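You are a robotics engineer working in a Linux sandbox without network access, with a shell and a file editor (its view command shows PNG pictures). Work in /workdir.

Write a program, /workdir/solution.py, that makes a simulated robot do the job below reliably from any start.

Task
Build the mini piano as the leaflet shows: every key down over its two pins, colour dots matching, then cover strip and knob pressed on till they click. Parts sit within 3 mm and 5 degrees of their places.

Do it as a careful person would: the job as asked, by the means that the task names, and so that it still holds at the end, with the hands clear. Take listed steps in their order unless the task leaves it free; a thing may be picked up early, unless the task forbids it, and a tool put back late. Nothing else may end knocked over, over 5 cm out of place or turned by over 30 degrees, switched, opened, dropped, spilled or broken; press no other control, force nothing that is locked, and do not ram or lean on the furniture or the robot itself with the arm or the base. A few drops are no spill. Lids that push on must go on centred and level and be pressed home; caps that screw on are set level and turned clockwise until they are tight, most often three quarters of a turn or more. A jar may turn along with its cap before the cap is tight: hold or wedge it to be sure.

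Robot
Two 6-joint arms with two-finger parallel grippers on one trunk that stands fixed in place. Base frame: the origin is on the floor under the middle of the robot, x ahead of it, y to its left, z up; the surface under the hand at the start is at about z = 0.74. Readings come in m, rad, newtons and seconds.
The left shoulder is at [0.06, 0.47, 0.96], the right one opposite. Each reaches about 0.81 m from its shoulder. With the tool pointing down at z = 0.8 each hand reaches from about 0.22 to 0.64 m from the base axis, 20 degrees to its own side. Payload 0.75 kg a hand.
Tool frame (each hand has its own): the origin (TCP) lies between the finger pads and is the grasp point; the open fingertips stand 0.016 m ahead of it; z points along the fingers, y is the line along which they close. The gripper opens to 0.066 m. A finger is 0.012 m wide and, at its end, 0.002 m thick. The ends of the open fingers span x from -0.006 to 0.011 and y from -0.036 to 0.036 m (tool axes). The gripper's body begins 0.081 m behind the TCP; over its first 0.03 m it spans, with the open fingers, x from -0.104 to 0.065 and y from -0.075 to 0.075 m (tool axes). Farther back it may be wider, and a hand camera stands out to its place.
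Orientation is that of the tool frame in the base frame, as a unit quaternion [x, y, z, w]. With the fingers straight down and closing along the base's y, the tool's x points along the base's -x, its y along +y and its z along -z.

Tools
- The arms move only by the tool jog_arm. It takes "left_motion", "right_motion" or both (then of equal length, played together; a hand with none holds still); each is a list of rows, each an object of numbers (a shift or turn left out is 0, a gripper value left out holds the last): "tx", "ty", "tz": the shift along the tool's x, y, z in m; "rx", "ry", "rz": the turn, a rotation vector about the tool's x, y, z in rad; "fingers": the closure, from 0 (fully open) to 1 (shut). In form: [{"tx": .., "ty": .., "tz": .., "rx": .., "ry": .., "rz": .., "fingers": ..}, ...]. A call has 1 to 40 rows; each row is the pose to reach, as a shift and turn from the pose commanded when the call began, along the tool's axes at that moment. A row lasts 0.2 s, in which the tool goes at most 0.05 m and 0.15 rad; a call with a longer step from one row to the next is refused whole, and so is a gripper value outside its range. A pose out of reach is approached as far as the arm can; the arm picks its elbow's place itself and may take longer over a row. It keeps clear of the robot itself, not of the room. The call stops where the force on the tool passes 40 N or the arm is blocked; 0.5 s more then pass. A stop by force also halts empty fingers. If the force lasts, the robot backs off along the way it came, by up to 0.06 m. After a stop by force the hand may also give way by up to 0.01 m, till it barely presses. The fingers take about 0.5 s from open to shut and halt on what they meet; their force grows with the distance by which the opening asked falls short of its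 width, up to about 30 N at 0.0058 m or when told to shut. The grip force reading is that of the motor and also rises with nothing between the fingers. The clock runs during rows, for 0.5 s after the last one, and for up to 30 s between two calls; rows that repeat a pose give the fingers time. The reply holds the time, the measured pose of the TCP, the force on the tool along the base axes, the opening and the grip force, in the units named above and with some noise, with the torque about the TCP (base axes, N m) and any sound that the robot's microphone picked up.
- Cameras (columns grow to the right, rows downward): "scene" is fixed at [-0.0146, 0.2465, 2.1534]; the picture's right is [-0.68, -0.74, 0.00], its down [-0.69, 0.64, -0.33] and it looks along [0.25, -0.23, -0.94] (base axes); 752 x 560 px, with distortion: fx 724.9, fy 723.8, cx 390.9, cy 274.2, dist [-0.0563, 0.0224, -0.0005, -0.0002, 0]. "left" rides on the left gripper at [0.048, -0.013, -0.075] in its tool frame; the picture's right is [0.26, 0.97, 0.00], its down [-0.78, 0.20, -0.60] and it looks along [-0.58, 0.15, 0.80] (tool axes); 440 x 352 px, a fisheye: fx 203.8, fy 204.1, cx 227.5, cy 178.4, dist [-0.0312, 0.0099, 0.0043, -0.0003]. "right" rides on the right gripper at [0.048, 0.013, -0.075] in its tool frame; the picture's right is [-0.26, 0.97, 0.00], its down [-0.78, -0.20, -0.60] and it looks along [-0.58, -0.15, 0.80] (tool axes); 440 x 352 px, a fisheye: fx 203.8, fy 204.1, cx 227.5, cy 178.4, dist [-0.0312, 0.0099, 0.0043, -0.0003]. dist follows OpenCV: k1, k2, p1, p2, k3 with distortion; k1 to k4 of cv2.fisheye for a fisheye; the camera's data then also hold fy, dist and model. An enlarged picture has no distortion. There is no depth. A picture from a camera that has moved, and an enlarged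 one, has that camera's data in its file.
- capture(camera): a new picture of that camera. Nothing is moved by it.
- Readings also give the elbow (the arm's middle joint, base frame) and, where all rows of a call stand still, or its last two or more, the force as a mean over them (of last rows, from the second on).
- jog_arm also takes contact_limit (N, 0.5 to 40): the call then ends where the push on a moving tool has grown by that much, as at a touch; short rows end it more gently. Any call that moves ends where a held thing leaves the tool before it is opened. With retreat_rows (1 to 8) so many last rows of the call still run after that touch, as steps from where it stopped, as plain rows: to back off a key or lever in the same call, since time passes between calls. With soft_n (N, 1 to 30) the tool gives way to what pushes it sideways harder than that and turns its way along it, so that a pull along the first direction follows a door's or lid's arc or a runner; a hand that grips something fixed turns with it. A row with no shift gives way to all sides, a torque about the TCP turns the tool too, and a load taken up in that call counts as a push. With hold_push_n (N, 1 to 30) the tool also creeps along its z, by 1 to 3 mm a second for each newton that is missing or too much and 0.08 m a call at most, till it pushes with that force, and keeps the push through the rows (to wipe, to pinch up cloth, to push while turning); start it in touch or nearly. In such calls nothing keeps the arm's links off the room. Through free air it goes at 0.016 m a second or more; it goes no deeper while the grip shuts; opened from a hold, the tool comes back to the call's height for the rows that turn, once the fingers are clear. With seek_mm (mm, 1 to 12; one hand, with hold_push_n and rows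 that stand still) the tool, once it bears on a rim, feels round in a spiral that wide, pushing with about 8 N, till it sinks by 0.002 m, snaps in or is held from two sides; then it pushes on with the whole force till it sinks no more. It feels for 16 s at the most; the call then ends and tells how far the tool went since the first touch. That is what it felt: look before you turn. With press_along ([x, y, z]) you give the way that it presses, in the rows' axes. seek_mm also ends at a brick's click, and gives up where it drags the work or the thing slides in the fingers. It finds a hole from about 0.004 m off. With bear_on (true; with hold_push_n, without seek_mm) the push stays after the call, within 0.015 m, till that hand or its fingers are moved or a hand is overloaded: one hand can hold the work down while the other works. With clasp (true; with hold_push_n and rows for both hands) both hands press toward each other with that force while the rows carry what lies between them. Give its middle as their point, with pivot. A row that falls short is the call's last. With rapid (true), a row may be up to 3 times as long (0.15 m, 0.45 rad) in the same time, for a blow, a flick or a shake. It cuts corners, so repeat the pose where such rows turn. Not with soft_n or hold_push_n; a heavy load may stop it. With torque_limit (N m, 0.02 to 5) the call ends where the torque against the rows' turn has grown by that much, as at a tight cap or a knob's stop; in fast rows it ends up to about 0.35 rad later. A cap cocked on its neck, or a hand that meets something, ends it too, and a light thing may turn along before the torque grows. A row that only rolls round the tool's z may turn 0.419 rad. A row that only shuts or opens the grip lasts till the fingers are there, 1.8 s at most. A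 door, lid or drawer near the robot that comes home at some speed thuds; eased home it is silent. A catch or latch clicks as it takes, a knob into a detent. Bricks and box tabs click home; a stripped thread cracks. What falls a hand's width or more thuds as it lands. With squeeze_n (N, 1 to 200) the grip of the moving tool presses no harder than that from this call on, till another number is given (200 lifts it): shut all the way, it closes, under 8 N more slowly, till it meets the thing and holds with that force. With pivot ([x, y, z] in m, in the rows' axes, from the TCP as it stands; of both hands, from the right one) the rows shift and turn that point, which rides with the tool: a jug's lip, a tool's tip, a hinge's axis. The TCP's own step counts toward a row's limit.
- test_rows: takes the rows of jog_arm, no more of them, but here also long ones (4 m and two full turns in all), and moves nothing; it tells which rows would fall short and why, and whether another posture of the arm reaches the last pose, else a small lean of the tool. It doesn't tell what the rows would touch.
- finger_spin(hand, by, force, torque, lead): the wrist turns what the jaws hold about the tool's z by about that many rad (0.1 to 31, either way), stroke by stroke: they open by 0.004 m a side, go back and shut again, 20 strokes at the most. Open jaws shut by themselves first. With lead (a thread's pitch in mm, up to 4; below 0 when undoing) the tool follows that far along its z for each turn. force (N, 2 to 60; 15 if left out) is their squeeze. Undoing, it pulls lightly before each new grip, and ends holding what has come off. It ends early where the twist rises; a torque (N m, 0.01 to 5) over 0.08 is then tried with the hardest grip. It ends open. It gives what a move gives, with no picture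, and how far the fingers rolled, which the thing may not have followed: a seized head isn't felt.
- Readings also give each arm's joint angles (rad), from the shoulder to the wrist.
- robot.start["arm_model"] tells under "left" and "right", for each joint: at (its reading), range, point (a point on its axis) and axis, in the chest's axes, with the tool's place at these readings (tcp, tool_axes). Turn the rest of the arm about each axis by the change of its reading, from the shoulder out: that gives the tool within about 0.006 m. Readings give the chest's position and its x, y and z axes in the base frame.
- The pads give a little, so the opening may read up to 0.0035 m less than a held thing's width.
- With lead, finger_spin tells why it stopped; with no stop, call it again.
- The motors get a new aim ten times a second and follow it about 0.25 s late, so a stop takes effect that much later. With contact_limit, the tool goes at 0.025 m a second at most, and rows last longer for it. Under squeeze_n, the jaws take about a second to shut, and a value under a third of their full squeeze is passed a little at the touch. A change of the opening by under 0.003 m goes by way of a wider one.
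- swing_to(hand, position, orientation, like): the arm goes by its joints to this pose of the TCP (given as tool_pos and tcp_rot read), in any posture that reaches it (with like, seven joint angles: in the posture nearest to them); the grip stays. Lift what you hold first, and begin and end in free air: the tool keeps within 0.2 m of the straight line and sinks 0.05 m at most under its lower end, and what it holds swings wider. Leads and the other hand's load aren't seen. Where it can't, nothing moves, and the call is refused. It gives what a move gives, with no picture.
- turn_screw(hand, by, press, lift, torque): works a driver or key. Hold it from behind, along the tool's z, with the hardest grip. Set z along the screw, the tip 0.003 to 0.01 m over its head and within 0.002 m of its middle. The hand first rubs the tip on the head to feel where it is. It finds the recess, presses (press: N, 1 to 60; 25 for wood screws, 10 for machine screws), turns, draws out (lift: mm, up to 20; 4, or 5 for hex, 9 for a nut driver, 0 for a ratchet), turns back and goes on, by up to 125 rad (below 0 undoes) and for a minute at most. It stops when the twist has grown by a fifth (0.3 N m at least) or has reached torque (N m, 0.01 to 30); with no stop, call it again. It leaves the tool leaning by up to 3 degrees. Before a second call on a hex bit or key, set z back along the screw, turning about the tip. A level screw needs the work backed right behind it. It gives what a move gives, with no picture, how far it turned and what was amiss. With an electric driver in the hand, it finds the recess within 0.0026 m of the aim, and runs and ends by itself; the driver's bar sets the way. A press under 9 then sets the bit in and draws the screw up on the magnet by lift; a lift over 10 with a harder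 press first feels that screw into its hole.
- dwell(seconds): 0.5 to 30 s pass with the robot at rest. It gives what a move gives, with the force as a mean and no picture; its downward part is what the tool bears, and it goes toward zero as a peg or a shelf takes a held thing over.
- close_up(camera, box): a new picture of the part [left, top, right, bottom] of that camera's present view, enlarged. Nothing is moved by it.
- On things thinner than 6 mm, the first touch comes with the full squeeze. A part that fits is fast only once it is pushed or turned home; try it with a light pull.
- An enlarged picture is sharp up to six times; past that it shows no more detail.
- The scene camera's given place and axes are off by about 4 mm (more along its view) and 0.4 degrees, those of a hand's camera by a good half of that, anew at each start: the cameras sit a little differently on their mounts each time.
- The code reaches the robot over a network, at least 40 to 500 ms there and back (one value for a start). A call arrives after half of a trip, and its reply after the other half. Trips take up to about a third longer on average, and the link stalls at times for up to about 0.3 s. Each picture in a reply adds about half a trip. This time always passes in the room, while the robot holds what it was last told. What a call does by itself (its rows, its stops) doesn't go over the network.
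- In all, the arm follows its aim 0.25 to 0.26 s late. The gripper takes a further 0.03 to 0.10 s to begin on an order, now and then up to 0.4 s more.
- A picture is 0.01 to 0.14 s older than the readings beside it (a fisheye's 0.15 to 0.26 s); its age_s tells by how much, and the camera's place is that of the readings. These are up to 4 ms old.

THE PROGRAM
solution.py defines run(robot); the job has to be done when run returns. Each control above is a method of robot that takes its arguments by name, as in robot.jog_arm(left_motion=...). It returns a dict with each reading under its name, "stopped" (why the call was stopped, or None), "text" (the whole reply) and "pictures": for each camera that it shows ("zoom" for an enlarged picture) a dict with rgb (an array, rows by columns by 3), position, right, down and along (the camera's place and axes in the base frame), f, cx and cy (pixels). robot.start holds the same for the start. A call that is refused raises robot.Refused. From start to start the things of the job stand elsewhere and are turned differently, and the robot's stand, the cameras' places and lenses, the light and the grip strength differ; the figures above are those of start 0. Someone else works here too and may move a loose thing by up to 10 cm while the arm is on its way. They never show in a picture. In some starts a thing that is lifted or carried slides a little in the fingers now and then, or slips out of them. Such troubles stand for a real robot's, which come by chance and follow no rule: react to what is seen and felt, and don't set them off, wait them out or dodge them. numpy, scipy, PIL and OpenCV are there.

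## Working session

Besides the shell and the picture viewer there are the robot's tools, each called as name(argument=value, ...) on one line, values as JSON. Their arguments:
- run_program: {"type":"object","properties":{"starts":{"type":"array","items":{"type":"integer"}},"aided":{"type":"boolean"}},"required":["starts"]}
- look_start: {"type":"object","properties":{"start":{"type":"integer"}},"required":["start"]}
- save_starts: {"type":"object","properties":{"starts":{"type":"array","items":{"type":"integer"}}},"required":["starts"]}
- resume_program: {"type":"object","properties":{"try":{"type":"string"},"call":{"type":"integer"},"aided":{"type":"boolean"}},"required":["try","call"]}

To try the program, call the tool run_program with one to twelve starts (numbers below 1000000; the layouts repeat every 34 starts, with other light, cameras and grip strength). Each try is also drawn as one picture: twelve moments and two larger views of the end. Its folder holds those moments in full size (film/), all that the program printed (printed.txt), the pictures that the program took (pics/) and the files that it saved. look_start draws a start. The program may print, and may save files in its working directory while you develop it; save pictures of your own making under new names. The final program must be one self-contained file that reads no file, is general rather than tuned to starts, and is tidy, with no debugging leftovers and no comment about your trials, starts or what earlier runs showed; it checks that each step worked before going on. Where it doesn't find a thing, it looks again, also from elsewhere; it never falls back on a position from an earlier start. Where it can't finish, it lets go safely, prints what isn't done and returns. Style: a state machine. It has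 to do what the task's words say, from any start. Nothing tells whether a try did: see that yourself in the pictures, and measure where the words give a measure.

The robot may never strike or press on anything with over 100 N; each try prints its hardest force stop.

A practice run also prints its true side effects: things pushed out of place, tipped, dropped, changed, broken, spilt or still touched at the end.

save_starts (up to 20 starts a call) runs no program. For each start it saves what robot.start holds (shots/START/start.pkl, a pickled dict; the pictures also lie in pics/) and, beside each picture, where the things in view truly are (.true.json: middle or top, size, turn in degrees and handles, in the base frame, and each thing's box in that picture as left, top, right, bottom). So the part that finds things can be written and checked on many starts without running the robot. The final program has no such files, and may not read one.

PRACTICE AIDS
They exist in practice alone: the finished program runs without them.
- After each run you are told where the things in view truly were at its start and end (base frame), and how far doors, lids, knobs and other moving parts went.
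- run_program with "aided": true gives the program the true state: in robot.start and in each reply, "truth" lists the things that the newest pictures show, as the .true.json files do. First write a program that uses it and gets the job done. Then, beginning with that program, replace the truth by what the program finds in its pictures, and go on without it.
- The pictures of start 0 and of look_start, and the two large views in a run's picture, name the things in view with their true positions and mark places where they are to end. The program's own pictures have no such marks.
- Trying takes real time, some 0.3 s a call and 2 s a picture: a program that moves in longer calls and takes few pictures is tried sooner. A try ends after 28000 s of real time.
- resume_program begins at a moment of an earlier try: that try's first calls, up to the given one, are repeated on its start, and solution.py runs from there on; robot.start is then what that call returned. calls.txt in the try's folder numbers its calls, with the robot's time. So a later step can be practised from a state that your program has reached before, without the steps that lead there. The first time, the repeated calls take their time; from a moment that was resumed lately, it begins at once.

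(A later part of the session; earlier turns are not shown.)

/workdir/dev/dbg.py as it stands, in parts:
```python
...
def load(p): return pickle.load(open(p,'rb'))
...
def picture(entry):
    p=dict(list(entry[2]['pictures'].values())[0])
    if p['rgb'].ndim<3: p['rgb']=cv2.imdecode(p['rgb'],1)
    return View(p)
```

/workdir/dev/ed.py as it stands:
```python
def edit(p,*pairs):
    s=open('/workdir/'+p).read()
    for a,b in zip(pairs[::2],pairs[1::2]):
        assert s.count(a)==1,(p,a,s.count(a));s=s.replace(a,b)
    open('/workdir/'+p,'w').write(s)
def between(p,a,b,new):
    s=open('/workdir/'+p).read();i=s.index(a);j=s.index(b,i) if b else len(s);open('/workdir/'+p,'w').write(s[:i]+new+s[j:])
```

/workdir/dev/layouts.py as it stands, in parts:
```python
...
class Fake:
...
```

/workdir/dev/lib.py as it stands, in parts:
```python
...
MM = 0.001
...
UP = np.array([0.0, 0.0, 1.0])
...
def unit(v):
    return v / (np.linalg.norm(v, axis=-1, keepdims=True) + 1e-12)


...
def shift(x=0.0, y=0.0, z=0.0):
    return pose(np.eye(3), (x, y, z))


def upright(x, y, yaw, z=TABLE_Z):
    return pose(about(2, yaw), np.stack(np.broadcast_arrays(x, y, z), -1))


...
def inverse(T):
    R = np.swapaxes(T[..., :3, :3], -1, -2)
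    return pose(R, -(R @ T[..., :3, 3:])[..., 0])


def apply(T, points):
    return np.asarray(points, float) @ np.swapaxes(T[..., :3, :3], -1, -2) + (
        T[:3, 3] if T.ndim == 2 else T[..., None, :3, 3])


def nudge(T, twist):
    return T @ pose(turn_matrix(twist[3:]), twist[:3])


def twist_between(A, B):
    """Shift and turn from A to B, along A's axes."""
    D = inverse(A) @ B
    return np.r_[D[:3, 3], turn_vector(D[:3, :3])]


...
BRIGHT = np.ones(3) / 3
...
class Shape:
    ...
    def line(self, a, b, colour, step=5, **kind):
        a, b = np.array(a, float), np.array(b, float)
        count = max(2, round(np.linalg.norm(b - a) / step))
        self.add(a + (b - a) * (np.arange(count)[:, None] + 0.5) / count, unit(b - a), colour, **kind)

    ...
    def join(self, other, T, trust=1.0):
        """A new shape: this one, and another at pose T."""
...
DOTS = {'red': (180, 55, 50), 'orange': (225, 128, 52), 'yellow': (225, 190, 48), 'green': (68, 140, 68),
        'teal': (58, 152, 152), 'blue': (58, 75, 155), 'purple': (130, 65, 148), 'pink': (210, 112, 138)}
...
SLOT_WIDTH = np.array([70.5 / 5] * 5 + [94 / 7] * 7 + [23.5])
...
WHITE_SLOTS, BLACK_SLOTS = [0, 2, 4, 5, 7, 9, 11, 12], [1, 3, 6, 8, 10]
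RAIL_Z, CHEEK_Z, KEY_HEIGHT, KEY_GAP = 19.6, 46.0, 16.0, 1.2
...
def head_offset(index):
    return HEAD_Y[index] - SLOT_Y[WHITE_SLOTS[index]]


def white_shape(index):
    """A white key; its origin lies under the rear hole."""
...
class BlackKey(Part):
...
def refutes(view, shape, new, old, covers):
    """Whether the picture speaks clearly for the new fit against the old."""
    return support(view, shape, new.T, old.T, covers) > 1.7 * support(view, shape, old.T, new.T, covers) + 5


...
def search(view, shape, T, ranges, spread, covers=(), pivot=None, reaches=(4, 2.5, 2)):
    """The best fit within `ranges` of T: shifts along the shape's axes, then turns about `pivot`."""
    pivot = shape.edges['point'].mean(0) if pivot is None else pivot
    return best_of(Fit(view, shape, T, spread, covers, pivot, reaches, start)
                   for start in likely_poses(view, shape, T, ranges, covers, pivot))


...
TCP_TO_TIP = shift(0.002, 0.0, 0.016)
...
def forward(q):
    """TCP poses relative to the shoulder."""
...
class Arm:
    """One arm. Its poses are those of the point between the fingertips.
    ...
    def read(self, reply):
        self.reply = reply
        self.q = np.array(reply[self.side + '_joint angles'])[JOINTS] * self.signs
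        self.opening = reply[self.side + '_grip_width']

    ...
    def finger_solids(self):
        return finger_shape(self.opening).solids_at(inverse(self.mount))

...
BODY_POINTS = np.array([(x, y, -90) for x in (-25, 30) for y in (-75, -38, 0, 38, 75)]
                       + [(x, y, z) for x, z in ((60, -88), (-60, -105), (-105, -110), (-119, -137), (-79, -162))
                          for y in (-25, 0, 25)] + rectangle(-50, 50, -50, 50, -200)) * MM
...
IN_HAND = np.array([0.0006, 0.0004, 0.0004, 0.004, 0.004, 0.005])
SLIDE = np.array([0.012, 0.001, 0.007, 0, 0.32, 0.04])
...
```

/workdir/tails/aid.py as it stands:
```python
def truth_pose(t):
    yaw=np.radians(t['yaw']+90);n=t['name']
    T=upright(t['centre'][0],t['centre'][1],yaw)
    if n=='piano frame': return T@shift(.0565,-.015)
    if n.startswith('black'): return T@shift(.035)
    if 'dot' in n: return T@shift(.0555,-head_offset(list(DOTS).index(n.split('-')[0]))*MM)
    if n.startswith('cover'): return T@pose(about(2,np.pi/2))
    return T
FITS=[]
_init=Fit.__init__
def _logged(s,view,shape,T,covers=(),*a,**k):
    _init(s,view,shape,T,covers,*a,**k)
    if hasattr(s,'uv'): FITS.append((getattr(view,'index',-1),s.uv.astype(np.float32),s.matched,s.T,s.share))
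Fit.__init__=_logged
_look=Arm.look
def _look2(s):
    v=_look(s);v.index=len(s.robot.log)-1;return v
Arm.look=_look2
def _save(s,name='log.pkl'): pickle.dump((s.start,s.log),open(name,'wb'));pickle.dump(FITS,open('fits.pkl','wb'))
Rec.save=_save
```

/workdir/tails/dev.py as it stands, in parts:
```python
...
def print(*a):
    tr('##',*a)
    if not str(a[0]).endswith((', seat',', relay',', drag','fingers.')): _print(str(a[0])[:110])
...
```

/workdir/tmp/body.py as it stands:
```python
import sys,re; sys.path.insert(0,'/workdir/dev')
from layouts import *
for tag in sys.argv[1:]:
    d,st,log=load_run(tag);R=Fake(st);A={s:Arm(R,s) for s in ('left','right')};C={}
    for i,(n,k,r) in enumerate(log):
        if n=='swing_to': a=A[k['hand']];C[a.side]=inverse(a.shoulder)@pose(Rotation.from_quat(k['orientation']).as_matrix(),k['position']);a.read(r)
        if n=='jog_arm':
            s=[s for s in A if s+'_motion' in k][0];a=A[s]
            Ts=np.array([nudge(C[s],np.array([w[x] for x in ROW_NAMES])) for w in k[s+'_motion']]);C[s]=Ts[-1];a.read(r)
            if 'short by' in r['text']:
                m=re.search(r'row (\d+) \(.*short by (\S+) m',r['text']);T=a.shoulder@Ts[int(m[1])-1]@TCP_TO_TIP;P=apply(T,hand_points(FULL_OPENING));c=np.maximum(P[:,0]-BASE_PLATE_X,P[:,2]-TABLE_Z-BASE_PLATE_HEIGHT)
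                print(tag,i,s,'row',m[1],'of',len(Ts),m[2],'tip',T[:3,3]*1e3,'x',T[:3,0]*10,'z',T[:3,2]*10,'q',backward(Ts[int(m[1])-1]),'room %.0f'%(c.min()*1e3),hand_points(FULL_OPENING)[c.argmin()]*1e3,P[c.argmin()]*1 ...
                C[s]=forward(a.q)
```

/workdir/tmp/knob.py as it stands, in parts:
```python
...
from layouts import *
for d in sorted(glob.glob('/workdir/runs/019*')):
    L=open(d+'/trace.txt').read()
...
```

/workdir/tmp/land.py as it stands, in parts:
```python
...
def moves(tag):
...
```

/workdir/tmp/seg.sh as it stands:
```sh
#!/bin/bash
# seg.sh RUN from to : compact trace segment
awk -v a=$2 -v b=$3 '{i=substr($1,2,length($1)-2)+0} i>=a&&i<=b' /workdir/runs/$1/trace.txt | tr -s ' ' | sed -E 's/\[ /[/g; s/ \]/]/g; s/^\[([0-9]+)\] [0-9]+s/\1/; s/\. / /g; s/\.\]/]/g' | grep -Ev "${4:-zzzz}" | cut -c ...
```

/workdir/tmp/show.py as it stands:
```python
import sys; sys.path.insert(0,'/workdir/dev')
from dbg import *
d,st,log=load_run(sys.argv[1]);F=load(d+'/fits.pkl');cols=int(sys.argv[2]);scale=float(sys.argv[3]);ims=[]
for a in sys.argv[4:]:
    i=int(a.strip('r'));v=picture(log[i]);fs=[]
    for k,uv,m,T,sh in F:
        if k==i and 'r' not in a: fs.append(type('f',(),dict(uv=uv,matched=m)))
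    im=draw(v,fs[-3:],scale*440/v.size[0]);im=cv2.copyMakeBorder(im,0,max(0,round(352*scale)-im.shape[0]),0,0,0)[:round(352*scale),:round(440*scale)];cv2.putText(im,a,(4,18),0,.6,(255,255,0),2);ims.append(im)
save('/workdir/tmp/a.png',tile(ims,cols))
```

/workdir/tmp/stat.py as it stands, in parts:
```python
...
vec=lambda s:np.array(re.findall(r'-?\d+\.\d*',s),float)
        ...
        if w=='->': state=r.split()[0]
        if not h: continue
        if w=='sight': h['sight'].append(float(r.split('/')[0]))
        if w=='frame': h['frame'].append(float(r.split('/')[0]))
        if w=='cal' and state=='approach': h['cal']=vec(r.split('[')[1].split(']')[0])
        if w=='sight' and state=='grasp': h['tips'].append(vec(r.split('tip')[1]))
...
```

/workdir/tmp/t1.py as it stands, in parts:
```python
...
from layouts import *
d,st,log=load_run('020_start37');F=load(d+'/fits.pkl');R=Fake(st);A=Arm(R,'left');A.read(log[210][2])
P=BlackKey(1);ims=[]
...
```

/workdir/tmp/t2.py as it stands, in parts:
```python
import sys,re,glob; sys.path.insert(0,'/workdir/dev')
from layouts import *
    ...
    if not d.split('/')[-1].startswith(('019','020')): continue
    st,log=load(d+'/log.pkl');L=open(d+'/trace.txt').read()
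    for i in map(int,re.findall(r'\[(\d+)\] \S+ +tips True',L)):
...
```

```bash
cd /workdir && python3 tmp/body.py 020_start58 | tr -s ' '; bash tmp/seg.sh 020_start56 432 452 'meas|frame' | cut -c1-110; echo; bash tmp/seg.sh 020_start62 352 415 'meas|frame|load|rival' | cut -c1-100 | tr '\n' ';'; echo;  bash tmp/seg.sh 020_start62 480 508 'meas|frame' | cut -c1-100
```

```text
020_start58 254 left row 5 of 9 0.006 tip [256.1 108.2 753.8] x [-9.7 0. -2.4] z [ 2.4 -0.3 -9.7] q [-1.2 0.5 2. 0.4 0.6 -1.5] room 14 [ 60. 25. -88.] [176.9 135.8 824. ]
436 -> check_spot
437 sight 1.00/108 [0.7 -0.7 0.1 0.2 -0.2 0.3] tip [0.7 -1.1 58.5]
437 -> choose
437 ## purple key: right arm, seat
437 -> approach cost 0.2 grip [-94 5 9.6] z [1.2 0 -9.9] x -1.0 src [347.7 103.2] goal [424.9 -160.2]
440 sight 0.99/108 [1.3 2 -0.9 -0.1 1.7 5.5] tip [-0.2 -2.1 59.7]
440 cal 0.99 [1.3 2 -0.9 -0.1 1.7 5.5] -> [1.2 1.9 -0.8 0 1.6 5.5]
440 -> grasp
442 sight 0.04/108 [0.4 -0.3 0.3 -0 -0.4 0.3] tip [-0 -1.5 17]
442 ## Trouble in grasp: the purple key is not under the hand
445 -> survey
448 unfound []
448 -> choose
448 ## purple key: left arm, relay
448 -> approach cost 3.6 grip [-62 0 4.6] z [1.2 -0 -9.9] x 1.0 src [432.9 110.9] goal [297 205.1]
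450 sight 0.98/108 [-2.2 1.2 -0.1 -0.3 -0.3 -3.8] tip [0.2 -0.1 59.9]
450 cal 0.98 [-2.2 1.2 -0.1 -0.3 -0.3 -3.8] -> [-2.1 1.2 -0.1 -0.3 -0.3 -3.8]
450 -> grasp
452 sight 0.91/97 [0.1 -0.1 0.3 -0.4 -1 2.7] tip [-0.3 1.6 23.2]

352 ERR [-0.3 0.3 11 -0.3 0.4 10.2];352 -> release;355 -> check_seat;356 -> choose;356 ## teal key: right arm, seat;356 -> approach cost 0.1 grip [-94 -1.7 9.6] z [-1.2 -0 -9.9] x 1.0 src [363.9 -561] goal [462.8 -15;358 sight 1.00/83 [-4 -1.8 1.1 0.1 -1.4 1.6] tip [3.6 3.6 59.9];358 cal 1.00 [-4 -1.8 1.1 0.1 -1.4 1.6] -> [-3.4 -1.7 1.1 0.7 -1.2 1.8];358 -> grasp;360 sight 0.84/79 [-0.2 -0.2 -0.4 0.1 -1.7 -1] tip [-1.4 0.9 20.1];362 sight 0.84/79 [-0 0.3 -0 0.3 -2 2.9] tip [-0.6 -1 0.2];365 ## The teal key has slid in the fingers.;365 -> line_up;367 ERR [1.1 2.4 58.6 1.1 2.2 58.8];367 -> lower;369 ERR [0.8 1.7 32.3 0.9 0.8 33.7];371 ## The teal key has slid in the fingers.;371 ERR [2 -0.6 37.7 2.1 -0.1 33.1];373 ERR [0.5 0.8 32 0.5 0.6 31.4];375 ## The teal key has slid in the fingers.;375 ERR [-3.2 -1 68.6 8 0.3 21.9];377 ## The teal key has slid in the fingers.;377 ERR [-8.2 3.4 27.6 -8.1 1.6 27];379 ERR [-0.7 -0.9 28.5 -0.6 -0.9 26.4];381 ERR [-1 -1.2 29.8 -1 -0.9 30.1];383 ERR [-0 -0.7 28.8 -0 -0.2 28.3];385 ERR [0.1 1.1 19.5 0.1 0.2 18.4];387 ERR [0.4 0.2 20 0.4 0.2 18.7];389 ## The teal key has slid in the fingers.;389 ERR [1.9 -1.5 20.3 2.4 -1.3 10.9];391 ERR [1.4 -1.4 19.2 1.5 -1.5 18.9];393 ERR [1.8 1.2 21.1 1.9 0.8 20.4];395 ERR [1.6 0.8 19.7 1.7 0.4 19.6];397 ERR [1.8 0.5 18.9 1.8 -0 19.5];399 ERR [-0.3 0.2 28.2 -0.3 0.5 30.7];401 ERR [2.8 0.2 21.5 2.8 -0 21.2];403 ERR [0.8 -1.2 27.8 0.8 -1.1 29.3];405 ERR [1.6 -0.3 31.8 1.6 -0.5 32];407 ERR [-1.1 -0.4 29.4 -1 -0.7 31.2];409 ERR [0.6 0.3 30.3 0.7 0 31.4];411 ERR [1.4 -0.2 19 1.4 -0.3 19.1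];413 ERR [1.2 -0 19.5 1.2 -0.2 20.1];415 ERR [1.2 0.2 19 1.2 0.2 19.7];415 ## Trouble in lower: the teal key does not go over its pins;
481 rival 11:0 0.81:0.72 [2.3 -1.6 6.1 0.1 -42.4 -9.1]
481 ## The blue key has slid in the fingers.
481 load 0.81/69 [2.3 -1.5 6.1 0.3 -42.9 -8] at [-95.3 2.3 6.8] w 22.0
481 ERR [1.2 -0.5 36.5 1.4 -0 31.3]
483 load 0.81/69 [0 0 -0 0 0.2 0.2] at [-95.4 2.3 6.8] w 22.0
483 ERR [-0.1 0.2 30.8 -0.1 0.1 30.9]
485 rival 21:0 0.91:0.46 [1.9 -0.1 7.6 0.1 -72.3 0.5]
485 ## The blue key has slid in the fingers.
485 load 0.91/69 [1.9 0.1 7.5 0.2 -73.2 3.8] at [-97.1 2.5 6.5] w 21.8
485 ERR [2.6 0 27.2 2.9 0 19.7]
487 load 0.87/69 [-0.1 0 -0.1 -0.2 0.9 0.3] at [-97 2.6 6.5] w 21.8
487 ERR [-0 -0.7 29.7 -0 -0.4 30.3]
489 rival 23:0 0.90:0.42 [1.3 -0.5 7.7 -0 -78.9 -5.9]
489 ## The blue key has slid in the fingers.
489 load 0.90/70 [1.6 -0.3 7.6 0.2 -80.1 -2.7] at [-98.3 2.6 6.8] w 21.8
489 ERR [2.1 -0.2 26.9 2.3 0.5 19.5]
491 load 0.84/69 [-0.2 0 -0 0.1 0.8 0.4] at [-98.2 2.6 6.8] w 21.8
491 ERR [0.6 0.4 30.2 0.6 0.3 30.1]
493 rival 25:6 0.90:0.44 [0.7 -0.5 6.8 0.1 -76.8 -6.2]
493 ## The blue key has slid in the fingers.
493 load 0.90/69 [0.6 -0.2 7 -0.1 -77.3 -3.2] at [-98.5 2.5 7.4] w 21.8
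493 ERR [1.6 0.4 26.4 1.9 0.3 18.9]
495 load 0.81/69 [-0.2 0 0.1 0 0.1 0.6] at [-98.3 2.5 7.3] w 21.8
495 ERR [0.9 -0.4 30.4 0.9 -0.6 30.4]
497 load 0.81/69 [-0 -0 0 0.1 -0.2 -0] at [-98.3 2.6 7.3] w 21.8
497 ERR [1.5 0.7 32.3 1.5 0.4 32.5]
499 load 0.80/69 [0 0 0 -0 -0.1 -0] at [-98.3 2.6 7.3] w 21.8
499 ERR [1.3 1.4 32.5 1.3 1.5 32.8]
501 load 0.81/69 [0.1 0 -0 0.2 0.3 0.4] at [-98.4 2.6 7.3] w 21.8
501 ERR [0.4 0.3 30.8 0.4 0.2 31.5]
503 rival 10:6 0.59:0.21 [2 -1.1 25.2 0.5 -254.4 -1.5]
503 ## Trouble in lower: the blue key is not to be seen in the fingers
504 -> set_down
506 rival 10:2 0.65:0.10 [1.7 -1.1 25.7 0.1 -258.3 -6.5]
506 ## The blue key has slid in the fingers.
506 load 0.65/17 [2 -0.8 25.3 -0.3 -258.4 -6] at [-101.7 2.8 8.3] w 21.9
```

```bash
cd /workdir && python3 tmp/stat.py 020_start56 020_start58 020_start34 020_start62 020_start51 020_start37; bash tmp/seg.sh 020_start34 545 566 'meas|frame' | cut -c1-110
```

```text
black 40 grasp tries [22 10  0  5  2  1] final sd [1.  0.9 1.3] max [2.4 2.5 7. ] first [ 0.1 -0.2 -0.2] [1.1 1.1 1.9]
   lower steps [3, 3, 3, 3, 3, 4, 4, 4, 4, 4, 4, 4, 4, 4, 5, 5, 5, 5, 5, 5, 6, 6, 6, 6, 6, 7, 7, 7, 9] slid 10
   share pct5/50: sight [0.63, 0.68, 0.79] load [0.61, 0.68, 0.76] frame [0.71, 0.78, 0.85] cal max [ 4.8  6.5  4.1  1.1  0.5 17.7]
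   seat rivals ['35:58@6', '4:3@-6', '4:1@-1', '9:7@2', '4:1@3', '13:7@13', '7:6@3', '5:2@-4', '5:2@-4', '5:5@-2']
white 63 grasp tries [45  6  2  5  1  1] final sd [0.9 0.7 0.7] max [2.5 1.4 1.5] first [-0.4  0.2 -0.2] [1.2 0.9 1.6]
   lower steps [2, 2, 2, 3, 3, 3, 3, 3, 3, 3, 3, 3, 4, 4, 4, 4, 4, 4, 4, 5, 5, 5, 5, 5, 6, 6, 6, 6, 7, 7, 7, 7, 8, 8, 8, 9, 10, 14, 15, 23, 23, 24] slid 28
   share pct5/50: sight [0.78, 0.86, 0.98] load [0.6, 0.72, 0.87] frame [0.69, 0.74, 0.85] cal max [5.3 3.7 2.1 0.3 2.3 6.4]
   seat rivals ['5:8@13', '4:9@17']
cover 10 grasp tries [4 2 1] final sd [0.9 1.  0.6] max [1.8 1.9 1.1] first [ 0.3 -0.1  0.3] [0.9 1.  1.1]
   lower steps [3, 4, 6, 7, 7] slid 0
   share pct5/50: sight [0.8, 0.88, 0.99] load [0.88, 0.91, 0.95] frame [0.72, 0.79, 0.84] cal max [2.9 1.3 1.6 2.3 1.9 6.6]
   seat rivals ['11:10@2']
knob 5 grasp tries [4 0 1] final sd [0.4 0.5 0.6] max [1.1 1.3 1.1] first [-0.3  0.4  0.1] [0.6 0.5 0.8]
   lower steps [5, 6, 6, 7, 7] slid 0
   share pct5/50: sight [0.87, 0.92, 1.0] load [1.0, 1.0, 1.0] frame [0.74, 0.78, 0.88] cal max [2.  3.7 3.4 0.1 0.1 0. ]
   seat rivals []
545 sight 1.00/138 [-1.8 0.7 -1.4 0.1 1.9 -6.6] tip [-0.2 0.3 59.7]
545 cal 1.00 [-1.8 0.7 -1.4 0.1 1.9 -6.6] -> [-1.7 0.7 -1.4 0.1 1.8 -6.5]
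545 -> grasp
547 sight 1.00/133 [0.2 -0.7 0.3 0.1 1.4 -0.1] tip [0.4 0.8 20.7]
549 sight 1.00/131 [0.3 -0.2 0.3 0.1 0.3 1.3] tip [0.1 0.4 1.8]
551 sight 0.98/129 [-0 0.5 -0.2 -0 1.1 0.5] tip [-1 0.1 -0.8]
554 -> set_down
557 ## Trouble in set_down: the cover strip is not in the fingers
560 -> survey
563 unfound []
563 -> choose
563 ## cover strip: right arm, seat
563 -> approach cost 0.0 grip [0 0 9.5] z [0 0 -10] x -1.0 src [526.5 -216] goal [426.7 -192]
565 sight 1.00/140 [2.9 -0.6 -0.9 -0 -0.7 0.7] tip [-3.3 -1 63.2]
565 cal 1.00 [2.9 -0.6 -0.9 -0 -0.7 0.7] -> [2.8 -0.5 -0.9 -0.1 -0.7 0.8]
565 -> grasp
```

```bash
cd /workdir && bash tmp/seg.sh 020_start62 365 379 'meas|frame|ERR' | cut -c1-100; python3 tmp/show.py 020_start62 4 1.0 369 371r 375r 377r 483r 485r 501r 503r
```

```text
365 rival 13:3 0.84:0.74 [3 -2.8 10.7 0.1 -72.8 -18.3]
365 ## The teal key has slid in the fingers.
365 load 0.84/68 [3.1 -2.7 10.1 0.2 -73.7 -18.3] at [-97.4 -0.8 6.9] w 21.8
365 -> line_up
367 load 0.75/68 [0.1 0.1 0.2 0.1 -0.3 -0.8] at [-97.5 -0.9 6.7] w 21.8
367 -> lower
369 load 0.66/67 [0.1 0.9 -0.1 -0.3 -2.1 7.1] at [-97.6 -1.1 7] w 21.8
371 rival 11:1 0.85:0.53 [1.4 -0.5 8.3 0.2 -65.9 -1.1]
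371 ## The teal key has slid in the fingers.
371 load 0.85/67 [1.9 -1 8 0.2 -64.5 -4] at [-99.4 -0.5 5.5] w 21.8
373 rival 5:0 0.85:0.58 [0.4 -0.5 5.2 0.1 -48 -4.3]
373 load 0.58/67 [0.3 0.3 -0.1 0 -1 3.5] at [-99.7 -0.5 5.7] w 21.8
375 rival 32:4 0.60:0.18 [-2.1 -1.9 48.7 -0.9 -469.1 -8.6]
375 ## The teal key has slid in the fingers.
375 load 0.60/55 [-2.1 -2 48.8 -1.8 -467.9 -11.6] at [-106.5 0.3 5.6] w 22.2
377 rival 23:6 0.81:0.36 [-8.6 3.8 -3.3 -0.6 -0.5 20.3]
377 ## The teal key has slid in the fingers.
377 load 0.81/48 [-8.8 4.1 -2.9 -0.8 -1.8 21.8] at [-97.8 -1.6 8.6] w 21.7
379 load 0.83/47 [-0 0.3 0.2 0.1 -2.2 3.5] at [-97.7 -1.6 8.6] w 21.7
```

View /workdir/tmp/a.png

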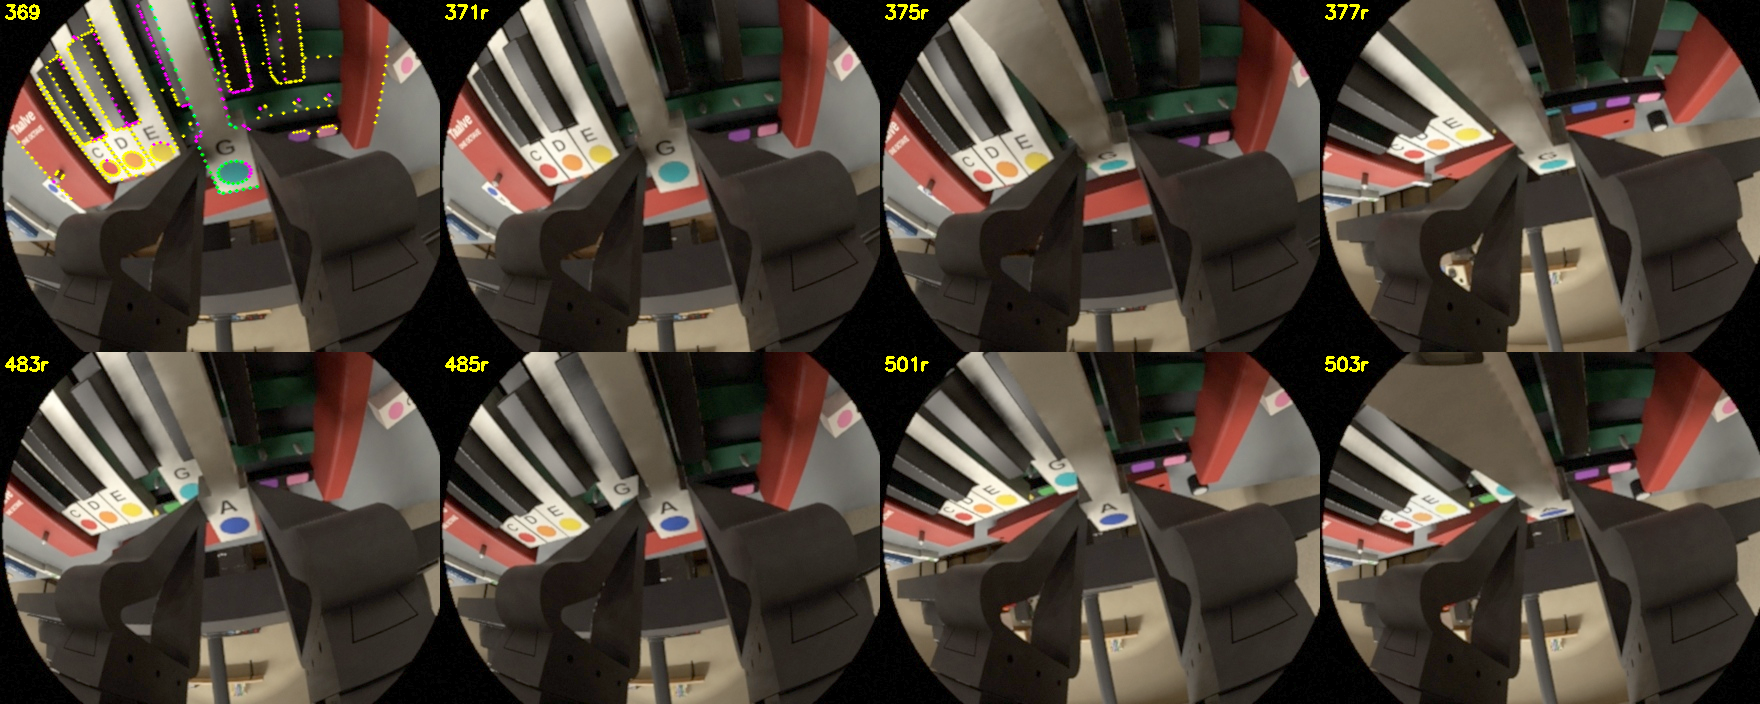

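```bash
cd /workdir && python3 - <<'EOF'
import sys; sys.path.insert(0,'/workdir/dev')
from ed import *
edit('tmp/stat.py',"        if not h: continue\n","        if not h: continue\n        if w=='->' and state=='approach': h['x']=r.split(' x ')[1].split()[0];h['lean']=vec(r.split(' z ')[1].split(']')[0])[0];h['arm']=None\n        if w=='##' and 'slid' in r: h.setdefault('slidin',[]).append(state[:2])\n")
EOF
cat > tmp/t3.py <<'EOF'
exec(open('/workdir/tmp/stat.py').read().split("if __name__")[0])
for kind in ('white','black'):
  for x in ('1.0','-1.0'):
    K=[h for h in H if (h['name'] if h['name'] in('black','cover','knob') else 'white')==kind and h['err'] and h['x']==x and 'start44' not in h['run']]
    print(kind,x,len(K),' '.join('%s%d%s'%(h['name'][:2] if kind=='white' else '',len(h['err']),'('+','.join(h['slidin'])+')' if 'slidin' in h else '') for h in K))
EOF
python3 tmp/t3.py 019 020
```

```text
white 1.0 43 re3 ye3 te5(gr,lo) gr4 re6 or9 ye6 te9 gr3 pu10(lo) re9 or4 ye6 te4(gr,lo) pi3 gr4 pu3 te3 bl4 pi3 pu6(lo) pi5 gr3 pu4 re3 ye4 te5(gr,lo) te3 gr4 re6 or4 ye5 bl7(gr) pu6 re2 or3 pu6 re3 or3 te24(gr,lo,lo,lo,lo) bl15(gr,lo,lo,lo,lo,lo,se) pi5 pu3
white -1.0 37 or5 bl6(lo) pi5 pu9(lo) pi3 ye12(lo,lo,lo) bl3 or4 re3 ye4 gr3 or6 te7(lo) bl10(lo) or4 bl6 pi2 gr10(lo) pu7 re3 or14(lo) ye7 pi3 bl4 pu9(lo) te4 gr23(lo,lo,lo,lo) pi2 ye23(lo) te8(lo,lo) pi3 gr5 bl7(lo) ye8(lo) te8(lo) bl5 gr4
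black 1.0 53 4 5 7 10 6 4(gr,li) 4(gr) 8(se) 4 5 3 4 5 4 6 12(lo,lo,lo,lo,lo) 3(lo) 3 4 5 5 3 3 3 4 9(lo) 4(gr,li) 5 6 6 4 4 4 5(gr) 9 4 3 3 5(li) 5 7(lo,lo) 4 4 6(lo) 3 4 5 7 5(lo) 3 6 7(lo) 4
black -1.0 9 3 3 7 4 3 4 4 6 3
```

```bash
cd /workdir && cat > tmp/t4.py <<'EOF'
exec(open('/workdir/tmp/stat.py').read().split("if __name__")[0])
for h in H:
    if h['name'] not in('black','cover','knob') and len(h['err'])>6 and h['x']=='-1.0' and 'start44' not in h['run']:
        print(h['run'][4:],h['i'],h['name'],' | '.join('%.1f %.1f/%.1f %.0f/%.0f'%(e[0,0],e[0,1],e[1,1],e[0,2],e[1,2]) for e in h['err']));print()
EOF
python3 tmp/t4.py 020
```

```text
start34 411 green 1.3 0.8/1.1 31/32 | 0.1 -0.1/0.4 31/32 | 1.3 -0.1/0.6 20/21 | 1.3 -0.1/0.6 18/20 | 1.3 -0.1/0.1 19/20 | 1.3 -0.1/-0.7 18/20 | 1.3 0.6/0.6 30/32 | -0.8 -0.7/-0.2 30/32 | -0.3 0.3/0.7 17/21 | -0.2 -0.5/-1.0 9/9

start34 481 purple 0.8 1.3/1.1 31/32 | 0.9 0.4/1.3 31/32 | -0.8 0.4/0.3 31/33 | -0.2 0.7/1.0 18/20 | 0.4 0.7/1.4 18/20 | -0.2 0.3/0.6 18/20 | 0.5 0.3/1.2 9/12

start51 248 orange 2.7 2.7/3.0 37/36 | -1.8 -2.5/-2.4 27/28 | -0.4 0.3/0.3 30/30 | -0.2 -0.4/-0.5 18/19 | 0.3 0.6/1.2 17/17 | 0.4 0.8/2.0 17/17 | 0.4 0.7/2.4 16/16 | 0.0 0.3/0.2 17/17 | 0.4 0.7/1.2 16/16 | 0.5 0.7/1.5 16/16 | 0.6 0.7/1.8 16/16 | 0.8 -0.2/1.4 18/16 | -0.6 -0.2/-0.2 18/18 | -0.3 -0.6/-0.9 9/9

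start51 311 yellow 0.6 0.7/1.0 34/34 | -0.6 -1.1/-0.7 29/30 | -0.7 -0.3/-0.2 32/32 | -0.4 0.5/0.8 18/19 | -0.5 0.4/0.6 18/19 | 0.8 0.2/0.9 15/16 | 0.3 -0.3/-0.2 7/8

start51 498 purple 2.9 0.6/1.1 32/32 | -1.2 -1.4/-1.0 29/31 | -0.5 0.5/0.2 30/31 | 0.5 -0.0/0.4 20/21 | 1.0 0.7/1.8 18/16 | 1.0 -0.6/-0.5 19/19 | 1.2 0.6/0.7 19/20 | -0.4 0.3/0.4 18/20 | 0.4 -0.0/-0.2 9/10

start56 356 green 0.3 -0.3/0.3 32/32 | -0.1 1.2/1.1 22/22 | -0.2 0.7/0.4 20/20 | 0.6 0.1/1.5 16/16 | 0.8 -0.1/1.8 16/16 | 0.8 -0.1/2.5 15/15 | -0.3 0.9/0.6 20/20 | 0.4 0.7/0.6 19/20 | 1.4 0.2/1.7 18/15 | 0.7 0.4/0.7 21/20 | 1.7 0.4/1.3 19/15 | 1.2 0.9/0.9 21/20 | -0.0 0.1/0.2 19/18 | 1.7 0.3/1.8 19/15 | 0.8 -0.9/-0.6 21/19 | 0.5 0.9/0.4 21/20 | 1.2 0.1/0.2 20/19 | 1.1 0.3/0.3 21/19 | 2.0 0.6/2.1 20/15 | -0.1 -1.3/-2.0 17/17 | 1.4 -0.0/1.0 18/18 | 0.1 -0.7/-0.5 18/18 | -0.0 -0.6/0.0 9/9

start58 322 yellow 0.8 1.0/0.8 32/32 | -1.4 0.9/0.9 31/33 | -0.7 0.5/0.5 31/33 | 1.2 3.5/3.3 30/26 | 0.5 -0.1/0.1 32/32 | 0.5 0.1/0.8 21/21 | -0.7 0.1/0.2 17/18 | 0.1 0.3/2.0 16/17 | 0.3 0.1/2.1 16/16 | 0.4 0.1/2.1 16/16 | 0.6 0.1/2.0 16/16 | 0.0 0.1/-0.3 17/17 | 0.6 0.1/1.3 15/16 | 0.5 0.1/2.0 15/16 | 0.5 0.2/1.8 15/16 | 0.5 0.2/1.5 15/16 | 0.2 -0.3/-0.4 17/18 | 0.5 0.2/1.8 14/16 | 0.5 0.2/1.7 14/16 | 0.5 0.4/1.7 14/16 | 0.5 0.4/1.6 14/16 | -0.4 0.5/0.6 17/19 | 0.3 0.2/0.4 10/11

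start58 395 teal 0.2 0.7/1.2 32/32 | -1.8 0.9/1.5 30/32 | -0.1 0.1/-0.2 30/32 | -0.0 3.7/4.4 31/26 | -0.3 0.3/0.5 32/32 | -0.6 -0.2/-0.3 19/17 | -0.5 0.4/1.0 11/11 | -0.6 0.3/0.6 11/11

start58 520 blue 0.6 0.3/0.4 33/32 | -0.7 3.1/1.8 45/22 | 1.2 0.7/0.8 30/30 | 0.6 0.2/0.3 30/30 | 0.5 0.8/0.9 19/20 | -0.1 -0.4/-0.0 16/17 | -0.0 -0.2/0.2 8/10

start62 321 yellow 0.6 0.7/1.2 32/32 | 0.4 -0.5/0.4 30/32 | 0.9 0.4/0.6 19/21 | -0.1 0.7/0.5 19/21 | 0.5 0.9/2.5 19/16 | 0.3 0.9/1.7 19/17 | -0.8 0.1/-0.1 18/17 | -0.3 0.3/0.4 11/10

start62 425 teal -1.9 -2.9/-2.3 30/30 | 0.0 0.7/0.6 31/30 | -1.1 -1.0/-1.2 16/17 | -0.1 0.7/0.8 20/19 | -0.8 1.3/1.7 22/12 | -0.9 -0.5/-0.8 17/17 | -0.3 0.8/0.5 20/20 | -0.7 -0.5/-0.6 7/8
```

```bash
cd /workdir && cat > tmp/t5.py <<'EOF'
import sys,re; sys.path.insert(0,'/workdir/dev')
from dbg import *
d='/workdir/runs/'+sys.argv[1];M=load(d+'/moves.pkl');L=open(d+'/trace.txt').read()
for i,side,q0,g,q in M:
    if int(sys.argv[2])<=i<=int(sys.argv[3]):
        e=re.search(r'\[%d\] \S+ +ERR (.*)'%(i+1),L)
        print(i,'want',((g-q0)*1e3).round().astype(int),'miss',((q-g)*1e3).round().astype(int),'tipmiss',(forward(q)@TCP_TO_TIP-forward(g)@TCP_TO_TIP)[:3,3]*1e3,e and e[1])
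EOF
python3 tmp/t5.py 020_start34 422 446 | tr -s ' '; echo;python3 tmp/t5.py 020_start58 342 378 | tr -s ' '
```

```text
423 want [-1 -7 3 0 -6 -3] miss [-1 -2 10 0 -6 -2] tipmiss [ 0.1 -1.7 -1.7] None
426 want [ 0 -90 -32 2 122 -4] miss [ 0 12 -7 1 2 -1] tipmiss [-0.3 -0.1 -5. ] None
428 want [ 0 -51 -72 1 123 -3] miss [ 2 -2 11 3 -8 -2] tipmiss [-2. -0.2 -2.2] None
429 want [-376 -596 1135 -102 -499 740] miss [4 1 1 1 2 0] tipmiss [-1.9 0.3 -0.7] [-3.2 0.6 58.1 -3.1 -0.2 58.9]
431 want [ 0 74 0 -23 -59 31] miss [ 0 1 -5 -2 0 3] tipmiss [1.4 1.3 0.6] [ 1.3 0.8 30.9 1.3 1.1 31.8]
433 want [ 0 0 0 3 7 -5] miss [0 0 0 1 0 4] tipmiss [-0.1 0. -0. ] [ 0.1 -0.1 30.6 0.1 0.4 32. ]
435 want [ 0 33 0 -4 -24 2] miss [-2 -3 0 -2 -1 6] tipmiss [ 1.2 -0.1 1. ] [ 1.3 -0.1 19.5 1.3 0.6 21.1]
437 want [ 0 5 0 5 0 -8] miss [ 2 -3 0 -6 -3 8] tipmiss [0.8 0.8 1.1] [ 1.3 -0.1 18.5 1.3 0.6 20.1]
439 want [ 0 0 0 6 5 -10] miss [-2 0 0 -5 -2 3] tipmiss [ 1.3 -0.7 0.1] [ 1.3 -0.1 18.6 1.3 0.1 20.3]
441 want [ 0 0 0 8 3 -7] miss [-3 0 -2 -2 -1 -6] tipmiss [ 1.7 -0.1 0.5] [ 1.3 -0.1 18.3 1.4 -0.7 20.5]
443 want [ 6 -30 0 0 26 10] miss [-1 0 0 -2 -5 0] tipmiss [ 1. 0.4 -0. ] [ 1.3 0.6 30.5 1.3 0.6 31.8]
445 want [ 0 0 0 5 5 -3] miss [ 2 0 0 -2 2 5] tipmiss [-0.6 0. -0. ] [-0.8 -0.7 29.7 -0.8 -0.2 31.7]

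343 want [ 0 -45 -82 1 127 -3] miss [ 0 1 0 2 -1 -3] tipmiss [-0.4 0.2 -0.8] None
344 want [-243 -450 923 -104 -420 888] miss [ 2 3 -1 1 1 4] tipmiss [-0.9 0.3 -1.1] [-2.8 0.3 58. -2.8 0.6 57.7]
346 want [ -7 60 0 0 -47 -5] miss [ -1 3 -6 7 5 -10] tipmiss [-0.2 0.9 0.1] [ 0.8 1. 31.5 0.8 0.8 32.5]
348 want [0 0 0 2 5 0] miss [ 1 -2 0 5 0 1] tipmiss [-0.9 0.9 0.8] [-1.4 0.9 30.8 -1.4 0.9 32.6]
350 want [ 0 0 0 -9 0 7] miss [-1 0 -1 6 2 -7] tipmiss [-0.5 0.1 0.1] [-0.7 0.5 31.4 -0.7 0.5 33.1]
352 want [ 0 31 0 -6 -24 7] miss [ 1 -13 -2 -3 -2 4] tipmiss [1.8 3. 6.4] [ 1.2 3.5 30.2 1.2 3.3 26.2]
354 want [-21 -12 0 52 21 -53] miss [-1 -1 0 2 0 -3] tipmiss [0.1 0. 0.5] [ 0.5 -0.1 31.5 0.5 0.1 31.6]
356 want [ 0 29 0 0 -21 0] miss [ 1 -2 0 0 0 7] tipmiss [-0.2 0.6 0.9] [ 0.5 0.1 20.8 0.5 0.8 20.8]
358 want [ 0 5 0 0 0 -6] miss [ 0 2 0 2 -2 -1] tipmiss [-0.3 0.2 -1. ] [-0.7 0.1 16.9 -0.7 0.2 17.5]
360 want [ 0 18 0 -5 -16 4] miss [ 0 -17 0 5 4 12] tipmiss [0.6 2.2 7.4] [ 0.1 0.3 16.5 0.2 2. 16.6]
362 want [ 0 16 0 -5 -6 -12] miss [ 0 -14 0 3 6 12] tipmiss [0.3 1.2 6.1] [ 0.3 0.1 16.1 0.4 2.1 16.1]
364 want [ 0 15 0 -4 -4 -16] miss [ 0 -15 0 4 2 14] tipmiss [0.6 2.1 6.5] [ 0.4 0.1 15.7 0.6 2.1 15.8]
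366 want [ 0 12 0 -4 0 -20] miss [ 2 -10 -4 4 4 16] tipmiss [0.2 3. 5.5] [ 0.6 0.1 15.5 0.7 2. 15.7]
368 want [ 0 -7 0 -2 14 -17] miss [-2 2 2 4 -2 -5] tipmiss [-0.2 -0.8 -1.3] [ 0. 0.1 16.9 0. -0.3 17.4]
370 want [ 0 17 0 0 -16 5] miss [ 0 -12 0 2 6 7] tipmiss [0.4 1. 5.5] [ 0.6 0.1 15.1 0.6 1.3 15.7]
372 want [ 0 13 0 0 -5 -10] miss [ -1 -13 -2 7 3 10] tipmiss [0.8 2.3 6.3] [ 0.5 0.1 14.8 0.7 2. 15.7]
374 want [ 0 12 0 -3 0 -19] miss [ 0 -10 -1 -1 5 17] tipmiss [0.8 0.8 4.5] [ 0.5 0.2 14.8 0.6 1.8 15.6]
376 want [ 0 11 0 -2 0 -17] miss [ 0 -10 -4 0 4 14] tipmiss [1.4 2.1 5.4] [ 0.5 0.2 14.8 0.6 1.5 15.7]
378 want [ 0 -8 0 0 13 -12] miss [ 0 3 0 -1 -3 0] tipmiss [ 0.1 0. -1.2] [ 0.2 -0.3 16.6 0.2 -0.4 17.8]
```

```bash
cd /workdir && cat > tmp/t6.py <<'EOF'
import sys,re,glob; sys.path.insert(0,'/workdir/dev')
from dbg import *
X=[]
for d in sorted(sum([glob.glob('/workdir/runs/%s*'%t) for t in sys.argv[1:]],[])):
    M=load(d+'/moves.pkl');L=open(d+'/trace.txt').read();prev=None;pw=np.zeros(6)
    S=[(int(a),b) for a,b in re.findall(r'\[(\d+)\] \S+ -> (\w+)',L)]
    E={int(a):np.array(re.findall(r'-?\d+\.\d*',b),float) for a,b in re.findall(r'\[(\d+)\] \S+ +ERR (\[.*)',L)}
    for i,side,q0,g,q in M:
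        st=[b for a,b in S if a<i];st=st[-1] if st else ''
        w=(g-q0)*1e3
        free=st=='lower' and i+1 in E and E[i+1][2::3].min()>27.5 and E[i+1][2::3].max()<35 or st=='grasp' and np.abs(w).max()<80 and 'start44' not in d
        if free: X.append(np.r_[w,(q-g)*1e3,pw])
        pw=np.where(np.abs(w)>1,np.sign(w),pw)
X=np.array(X);print(len(X))
for j in range(6):
  for sgn in (1,-1):
    out=[]
    for a,b in ((1,4),(4,8),(8,14),(14,25),(25,45),(45,200)):
        m=(X[:,j]*sgn>a)&(X[:,j]*sgn<=b);s=-X[m,6+j]*sgn
        out.append('%3d %5.1f±%3.1f'%(m.sum(),np.mean(s),np.std(s)) if m.sum()>3 else ' '*13)
    print('j%d'%j,'%+d'%sgn,' | '.join(out))
  m=np.abs(X[:,j])<.5;print('     still',m.sum(),X[m,6+j].mean().round(1),X[m,6+j].std().round(1))
EOF
python3 tmp/t6.py 020
```

```text
393
j0 +1  47  -0.3±1.4 |  18   0.1±1.5 |   6   0.1±1.9 |   5   0.6±2.1 |   4  -0.7±1.4 |              
j0 -1  42  -0.3±1.5 |  14   0.0±1.7 |  10  -0.2±1.4 |   8  -0.1±1.3 |   4   0.1±2.2 |              
     still 196 0.0 0.7
j1 +1  17  -0.7±3.3 |  14   0.9±4.4 |   5   1.7±2.3 |  10  -0.6±2.8 |  61  -0.5±3.0 | 142  -0.6±3.3
j1 -1  22   0.3±2.1 |  29   1.9±3.5 |   9   2.4±4.2 |  10   0.7±2.3 |   6   0.7±2.4 |   4  -1.9±1.6
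     still 57 -0.3 0.8
j2 +1  27  -0.7±4.4 |  46  -0.1±4.9 |  28  -1.4±5.0 |  16  -1.6±6.3 |  11  -2.5±7.4 |   5   0.3±5.9
j2 -1  19  -1.4±5.0 |  24  -1.2±4.5 |  22  -2.5±4.3 |   8  -1.6±4.9 |   5  -0.1±6.6 |  10  -1.1±4.3
     still 167 -1.0 3.5
j3 +1  63  -0.8±3.0 |  38   1.1±3.0 |  27   0.4±3.3 |  17   0.6±3.6 |   9   0.3±1.9 |   5  -2.1±1.7
j3 -1  58   0.1±2.6 |  43   0.6±2.7 |  17  -0.1±3.1 |  12  -1.8±2.2 |   5   1.1±4.4 |   5  -0.2±3.1
     still 72 0.2 2.1
j4 +1  22  -2.4±3.4 |  39   0.5±3.2 |   9  -1.4±2.4 |  11   0.4±3.5 |   9   1.9±2.3 |  12  -0.8±2.8
j4 -1  27  -1.5±4.0 |  18  -1.3±4.1 |   5   2.5±3.3 |   5   1.8±4.5 |  62   0.3±3.5 | 139   0.8±3.6
     still 27 1.0 3.1
j5 +1  51  -0.6±2.9 |  39   0.7±3.6 |  30  -0.4±3.5 |  22  -0.4±7.3 |  16   0.4±5.8 |   5  -0.4±4.6
j5 -1  47  -0.6±3.0 |  44  -1.2±4.3 |  30  -1.6±4.0 |  19   1.4±4.9 |  12  -1.2±4.2 |   5   0.2±3.2
     still 54 -0.2 3.0
```

```bash
cd /workdir && cat > tmp/t7.py <<'EOF'
# first look after the lift of white keys: loose fit vs the prior, with old and new shape
import sys,re,glob; sys.path.insert(0,'/workdir/dev')
from layouts import *
def new_shape(index,least=.03,noise=.9,colour=BRIGHT):
    s=white_shape(index);middle=head_offset(index);tail,head=(SLOT_WIDTH[WHITE_SLOTS[index]] - KEY_GAP) / 2, (23.5 - KEY_GAP) / 2
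    c=np.array([(-123, middle - head), (-83.1, middle - head), (-83.1, -tail), (12, -tail),(12, tail), (-83.1, tail), (-83.1, middle + head), (-123, middle + head)]);c=np.c_[c,[0]*8]
    s.noise=noise
    for a,b in zip(c,np.roll(c,-1,0)):
        if np.linalg.norm(b-a)>3: s.line(a,b,colour,4,face=unit(np.cross(b-a,UP)),least=least)
    return s
rows=[]
for d in sorted(glob.glob('/workdir/runs/019*')+glob.glob('/workdir/runs/020*')):
    if 'start44' in d: continue
    st,log=load(d+'/log.pkl');L=open(d+'/trace.txt').read();F=load(d+'/fits.pkl')
    for m in re.finditer(r'## (\w+) key: (\w+) arm, seat\n.*? x (\S+) ',L):
        if m[1]=='black': continue
        n=re.compile(r'\[(\d+)\] \S+ +(load|## Trouble|-> choose)').search(L,m.end())
        if n[2]!='load': continue
        i=int(n[1]);t=re.search(r'\[(\d+)\] \S+ +tips True \[(.*)\]',''.join(l for l in L.splitlines(True) if ' tips ' in l and log[int(l[1:l.index(']')])][1]['camera']==m[2]))
        A=Arm(Fake(st),m[2]);A.mount=inverse(nudge(inverse(A.mount),np.array(t[2].split(),float)/1e3));A.read(log[i-1][2]);v=picture(log[i]);T0=[f for f in F if f[0]==i][0][3];k=list(DOTS).index(m[1])
        cov=A.finger_solids();tip=inverse(A.mount@T0)[:3,3];o=[]
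        for sh in (white_shape(k),new_shape(k)):
            f=search(v,sh,T0,np.zeros(6),IN_HAND+np.array([1,1.5,1,0,0,0])*MM/2,cov,tip);s=search(v,sh,T0,SLIDE,IN_HAND+SLIDE/2.5,cov,tip)
            w=twist_between(T0,s.T)*1e3;o+=[f.share,s.share,refutes(v,sh,s,f,cov),w[1],w[2],*(twist_between(T0,f.T)*1e3)[1:3]]
        rows.append([float(m[3]),k]+o)
        if o[2] or o[9]: print(d[-11:],i,m[1],m[3],np.array(o).round(2).tolist())
R=np.array(rows)
for x in (1,-1):
    r=R[R[:,0]==x];print(x,len(r),'mean',r[:,2:].mean(0).round(2).tolist(),'\n  sd',r[:,2:].std(0).round(2).tolist(),'min share',r[:,[2,9]].min(0).round(2).tolist())
EOF
OMP_NUM_THREADS=1 python3 tmp/t7.py
```

```text
/019_start0 471 teal 1.0 [0.71, 0.76, 1.0, -2.83, 10.55, -0.19, -0.34, 0.77, 0.76, 0.0, -0.63, 1.35, -0.38, 0.11]
019_start28 462 teal 1.0 [0.68, 0.81, 1.0, -2.5, 10.22, 0.13, -0.31, 0.72, 0.74, 0.0, 0.11, -0.15, 0.14, -0.35]
020_start34 326 teal 1.0 [0.75, 0.87, 1.0, -2.19, 9.09, -0.13, -0.14, 0.8, 0.8, 0.0, -0.39, 0.79, -0.23, 0.08]
020_start62 365 teal 1.0 [0.74, 0.82, 1.0, -2.77, 10.61, 0.07, -0.31, 0.76, 0.76, 0.0, -0.38, 1.31, -0.08, 0.03]
020_start62 468 blue 1.0 [0.68, 0.8, 1.0, -1.38, 5.42, -0.04, -0.03, 0.72, 0.73, 0.0, -0.58, 1.91, -0.03, -0.12]
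1 43 mean [0.85, 0.87, 0.12, -0.23, 2.0, -0.01, -0.09, 0.81, 0.81, 0.0, 0.05, 0.14, -0.02, -0.08] 
  sd [0.1, 0.07, 0.32, 1.01, 3.7, 0.12, 0.25, 0.11, 0.1, 0.0, 0.67, 2.37, 0.15, 0.27] min share [0.53, 0.46]
-1 37 mean [0.8, 0.8, 0.0, 0.01, 0.14, -0.02, 0.02, 0.79, 0.79, 0.0, -0.01, 0.1, -0.04, -0.01] 
  sd [0.11, 0.1, 0.0, 0.16, 0.74, 0.09, 0.08, 0.08, 0.09, 0.0, 0.17, 0.69, 0.17, 0.13] min share [0.6, 0.61]
```

```bash
cd /workdir && cat > tmp/t8.py <<'EOF'
import sys; sys.path.insert(0,'/workdir/dev')
from layouts import *
P=BlackKey(1);g=P.spare_grips;F=upright(.463+.0565,-.082-.015,0)
for z,x,up in (((6.3,-1.1,-7.7),1,7),((6.3,-2.1,-7.5),-1,0)):
    k=np.argmin(np.linalg.norm(g['tip'][:,:3,2]*10-z,axis=1)+abs(g['tip'][:,0,3]+.06)*100+(g['tip'][:,0,0]*x<0))
    T=inverse(F)@shift(z=up*MM)@upright(.6487,-.0462,np.radians(-33))@g['tip'][k]
    W=apply(T,BODY_POINTS)*1e3
    print(T[:3,3]*1e3)
    for p,w in zip(BODY_POINTS*1e3,W):
        if w[2]<62: print(p,w)
EOF
python3 tmp/t8.py; bash tmp/seg.sh 019_start10 512 540 'meas|frame|load|cal|sight' | cut -c1-120 | grep approach;  bash tmp/seg.sh 020_start34 540 566 'meas|frame|load|cal|sight' | grep approach; grep -E '^\[(56[0-3])\].*meas' runs/020_start34/trace.txt
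```

```text
[78.9 83.5 17.9]
[-25. -75. -90.] [ 59.7 193.5  61.2]
[ -60.  -25. -105.] [  1.2 170.7  57.9]
[ -60.    0. -105.] [-12.3 150.   61.4]
[-105.  -25. -110.] [-32.6 188.7  33.7]
[-105.    0. -110.] [-46.1 167.9  37.2]
[-105.   25. -110.] [-59.6 147.1  40.7]
[-119.  -25. -137.] [-55.1 205.3  45.8]
[-119.    0. -137.] [-68.6 184.5  49.3]
[-119.   25. -137.] [-82.  163.7  52.8]
[78.9 83.5 12.8]
[ 30.   0. -90.] [ 19.5 138.9  61.9]
[ 30.  38. -90.] [ 39.4 169.5  51.4]
[ 30.  75. -90.] [ 58.8 199.3  41.2]
[ 60. -25. -88.] [-15.1 126.   49.2]
[ 60.   0. -88.] [ -2.  146.1  42.3]
[ 60.  25. -88.] [ 11.1 166.3  35.4]
514 -> approach cost 0.1 grip [-94 5 9.6] z [-1.2 -0 -9.9] x 1.0 src [288.8 -66.2] goal [473 -158.1]
534 -> approach cost 0.1 grip [-94 5 9.6] z [-1.2 -0 -9.9] x 1.0 src [287.3 -59.9] goal [473 -158.1]
543 -> approach cost 0.0 grip [0 0 9.5] z [0 -0 -10] x 1.0 src [507.4 -216.5] goal [426.7 -192]
563 -> approach cost 0.0 grip [0 0 9.5] z [0 0 -10] x -1.0 src [526.5 -216] goal [426.7 -192]
[563] 988s    meas 224 0.89 [ 526.5 -216. ]
```

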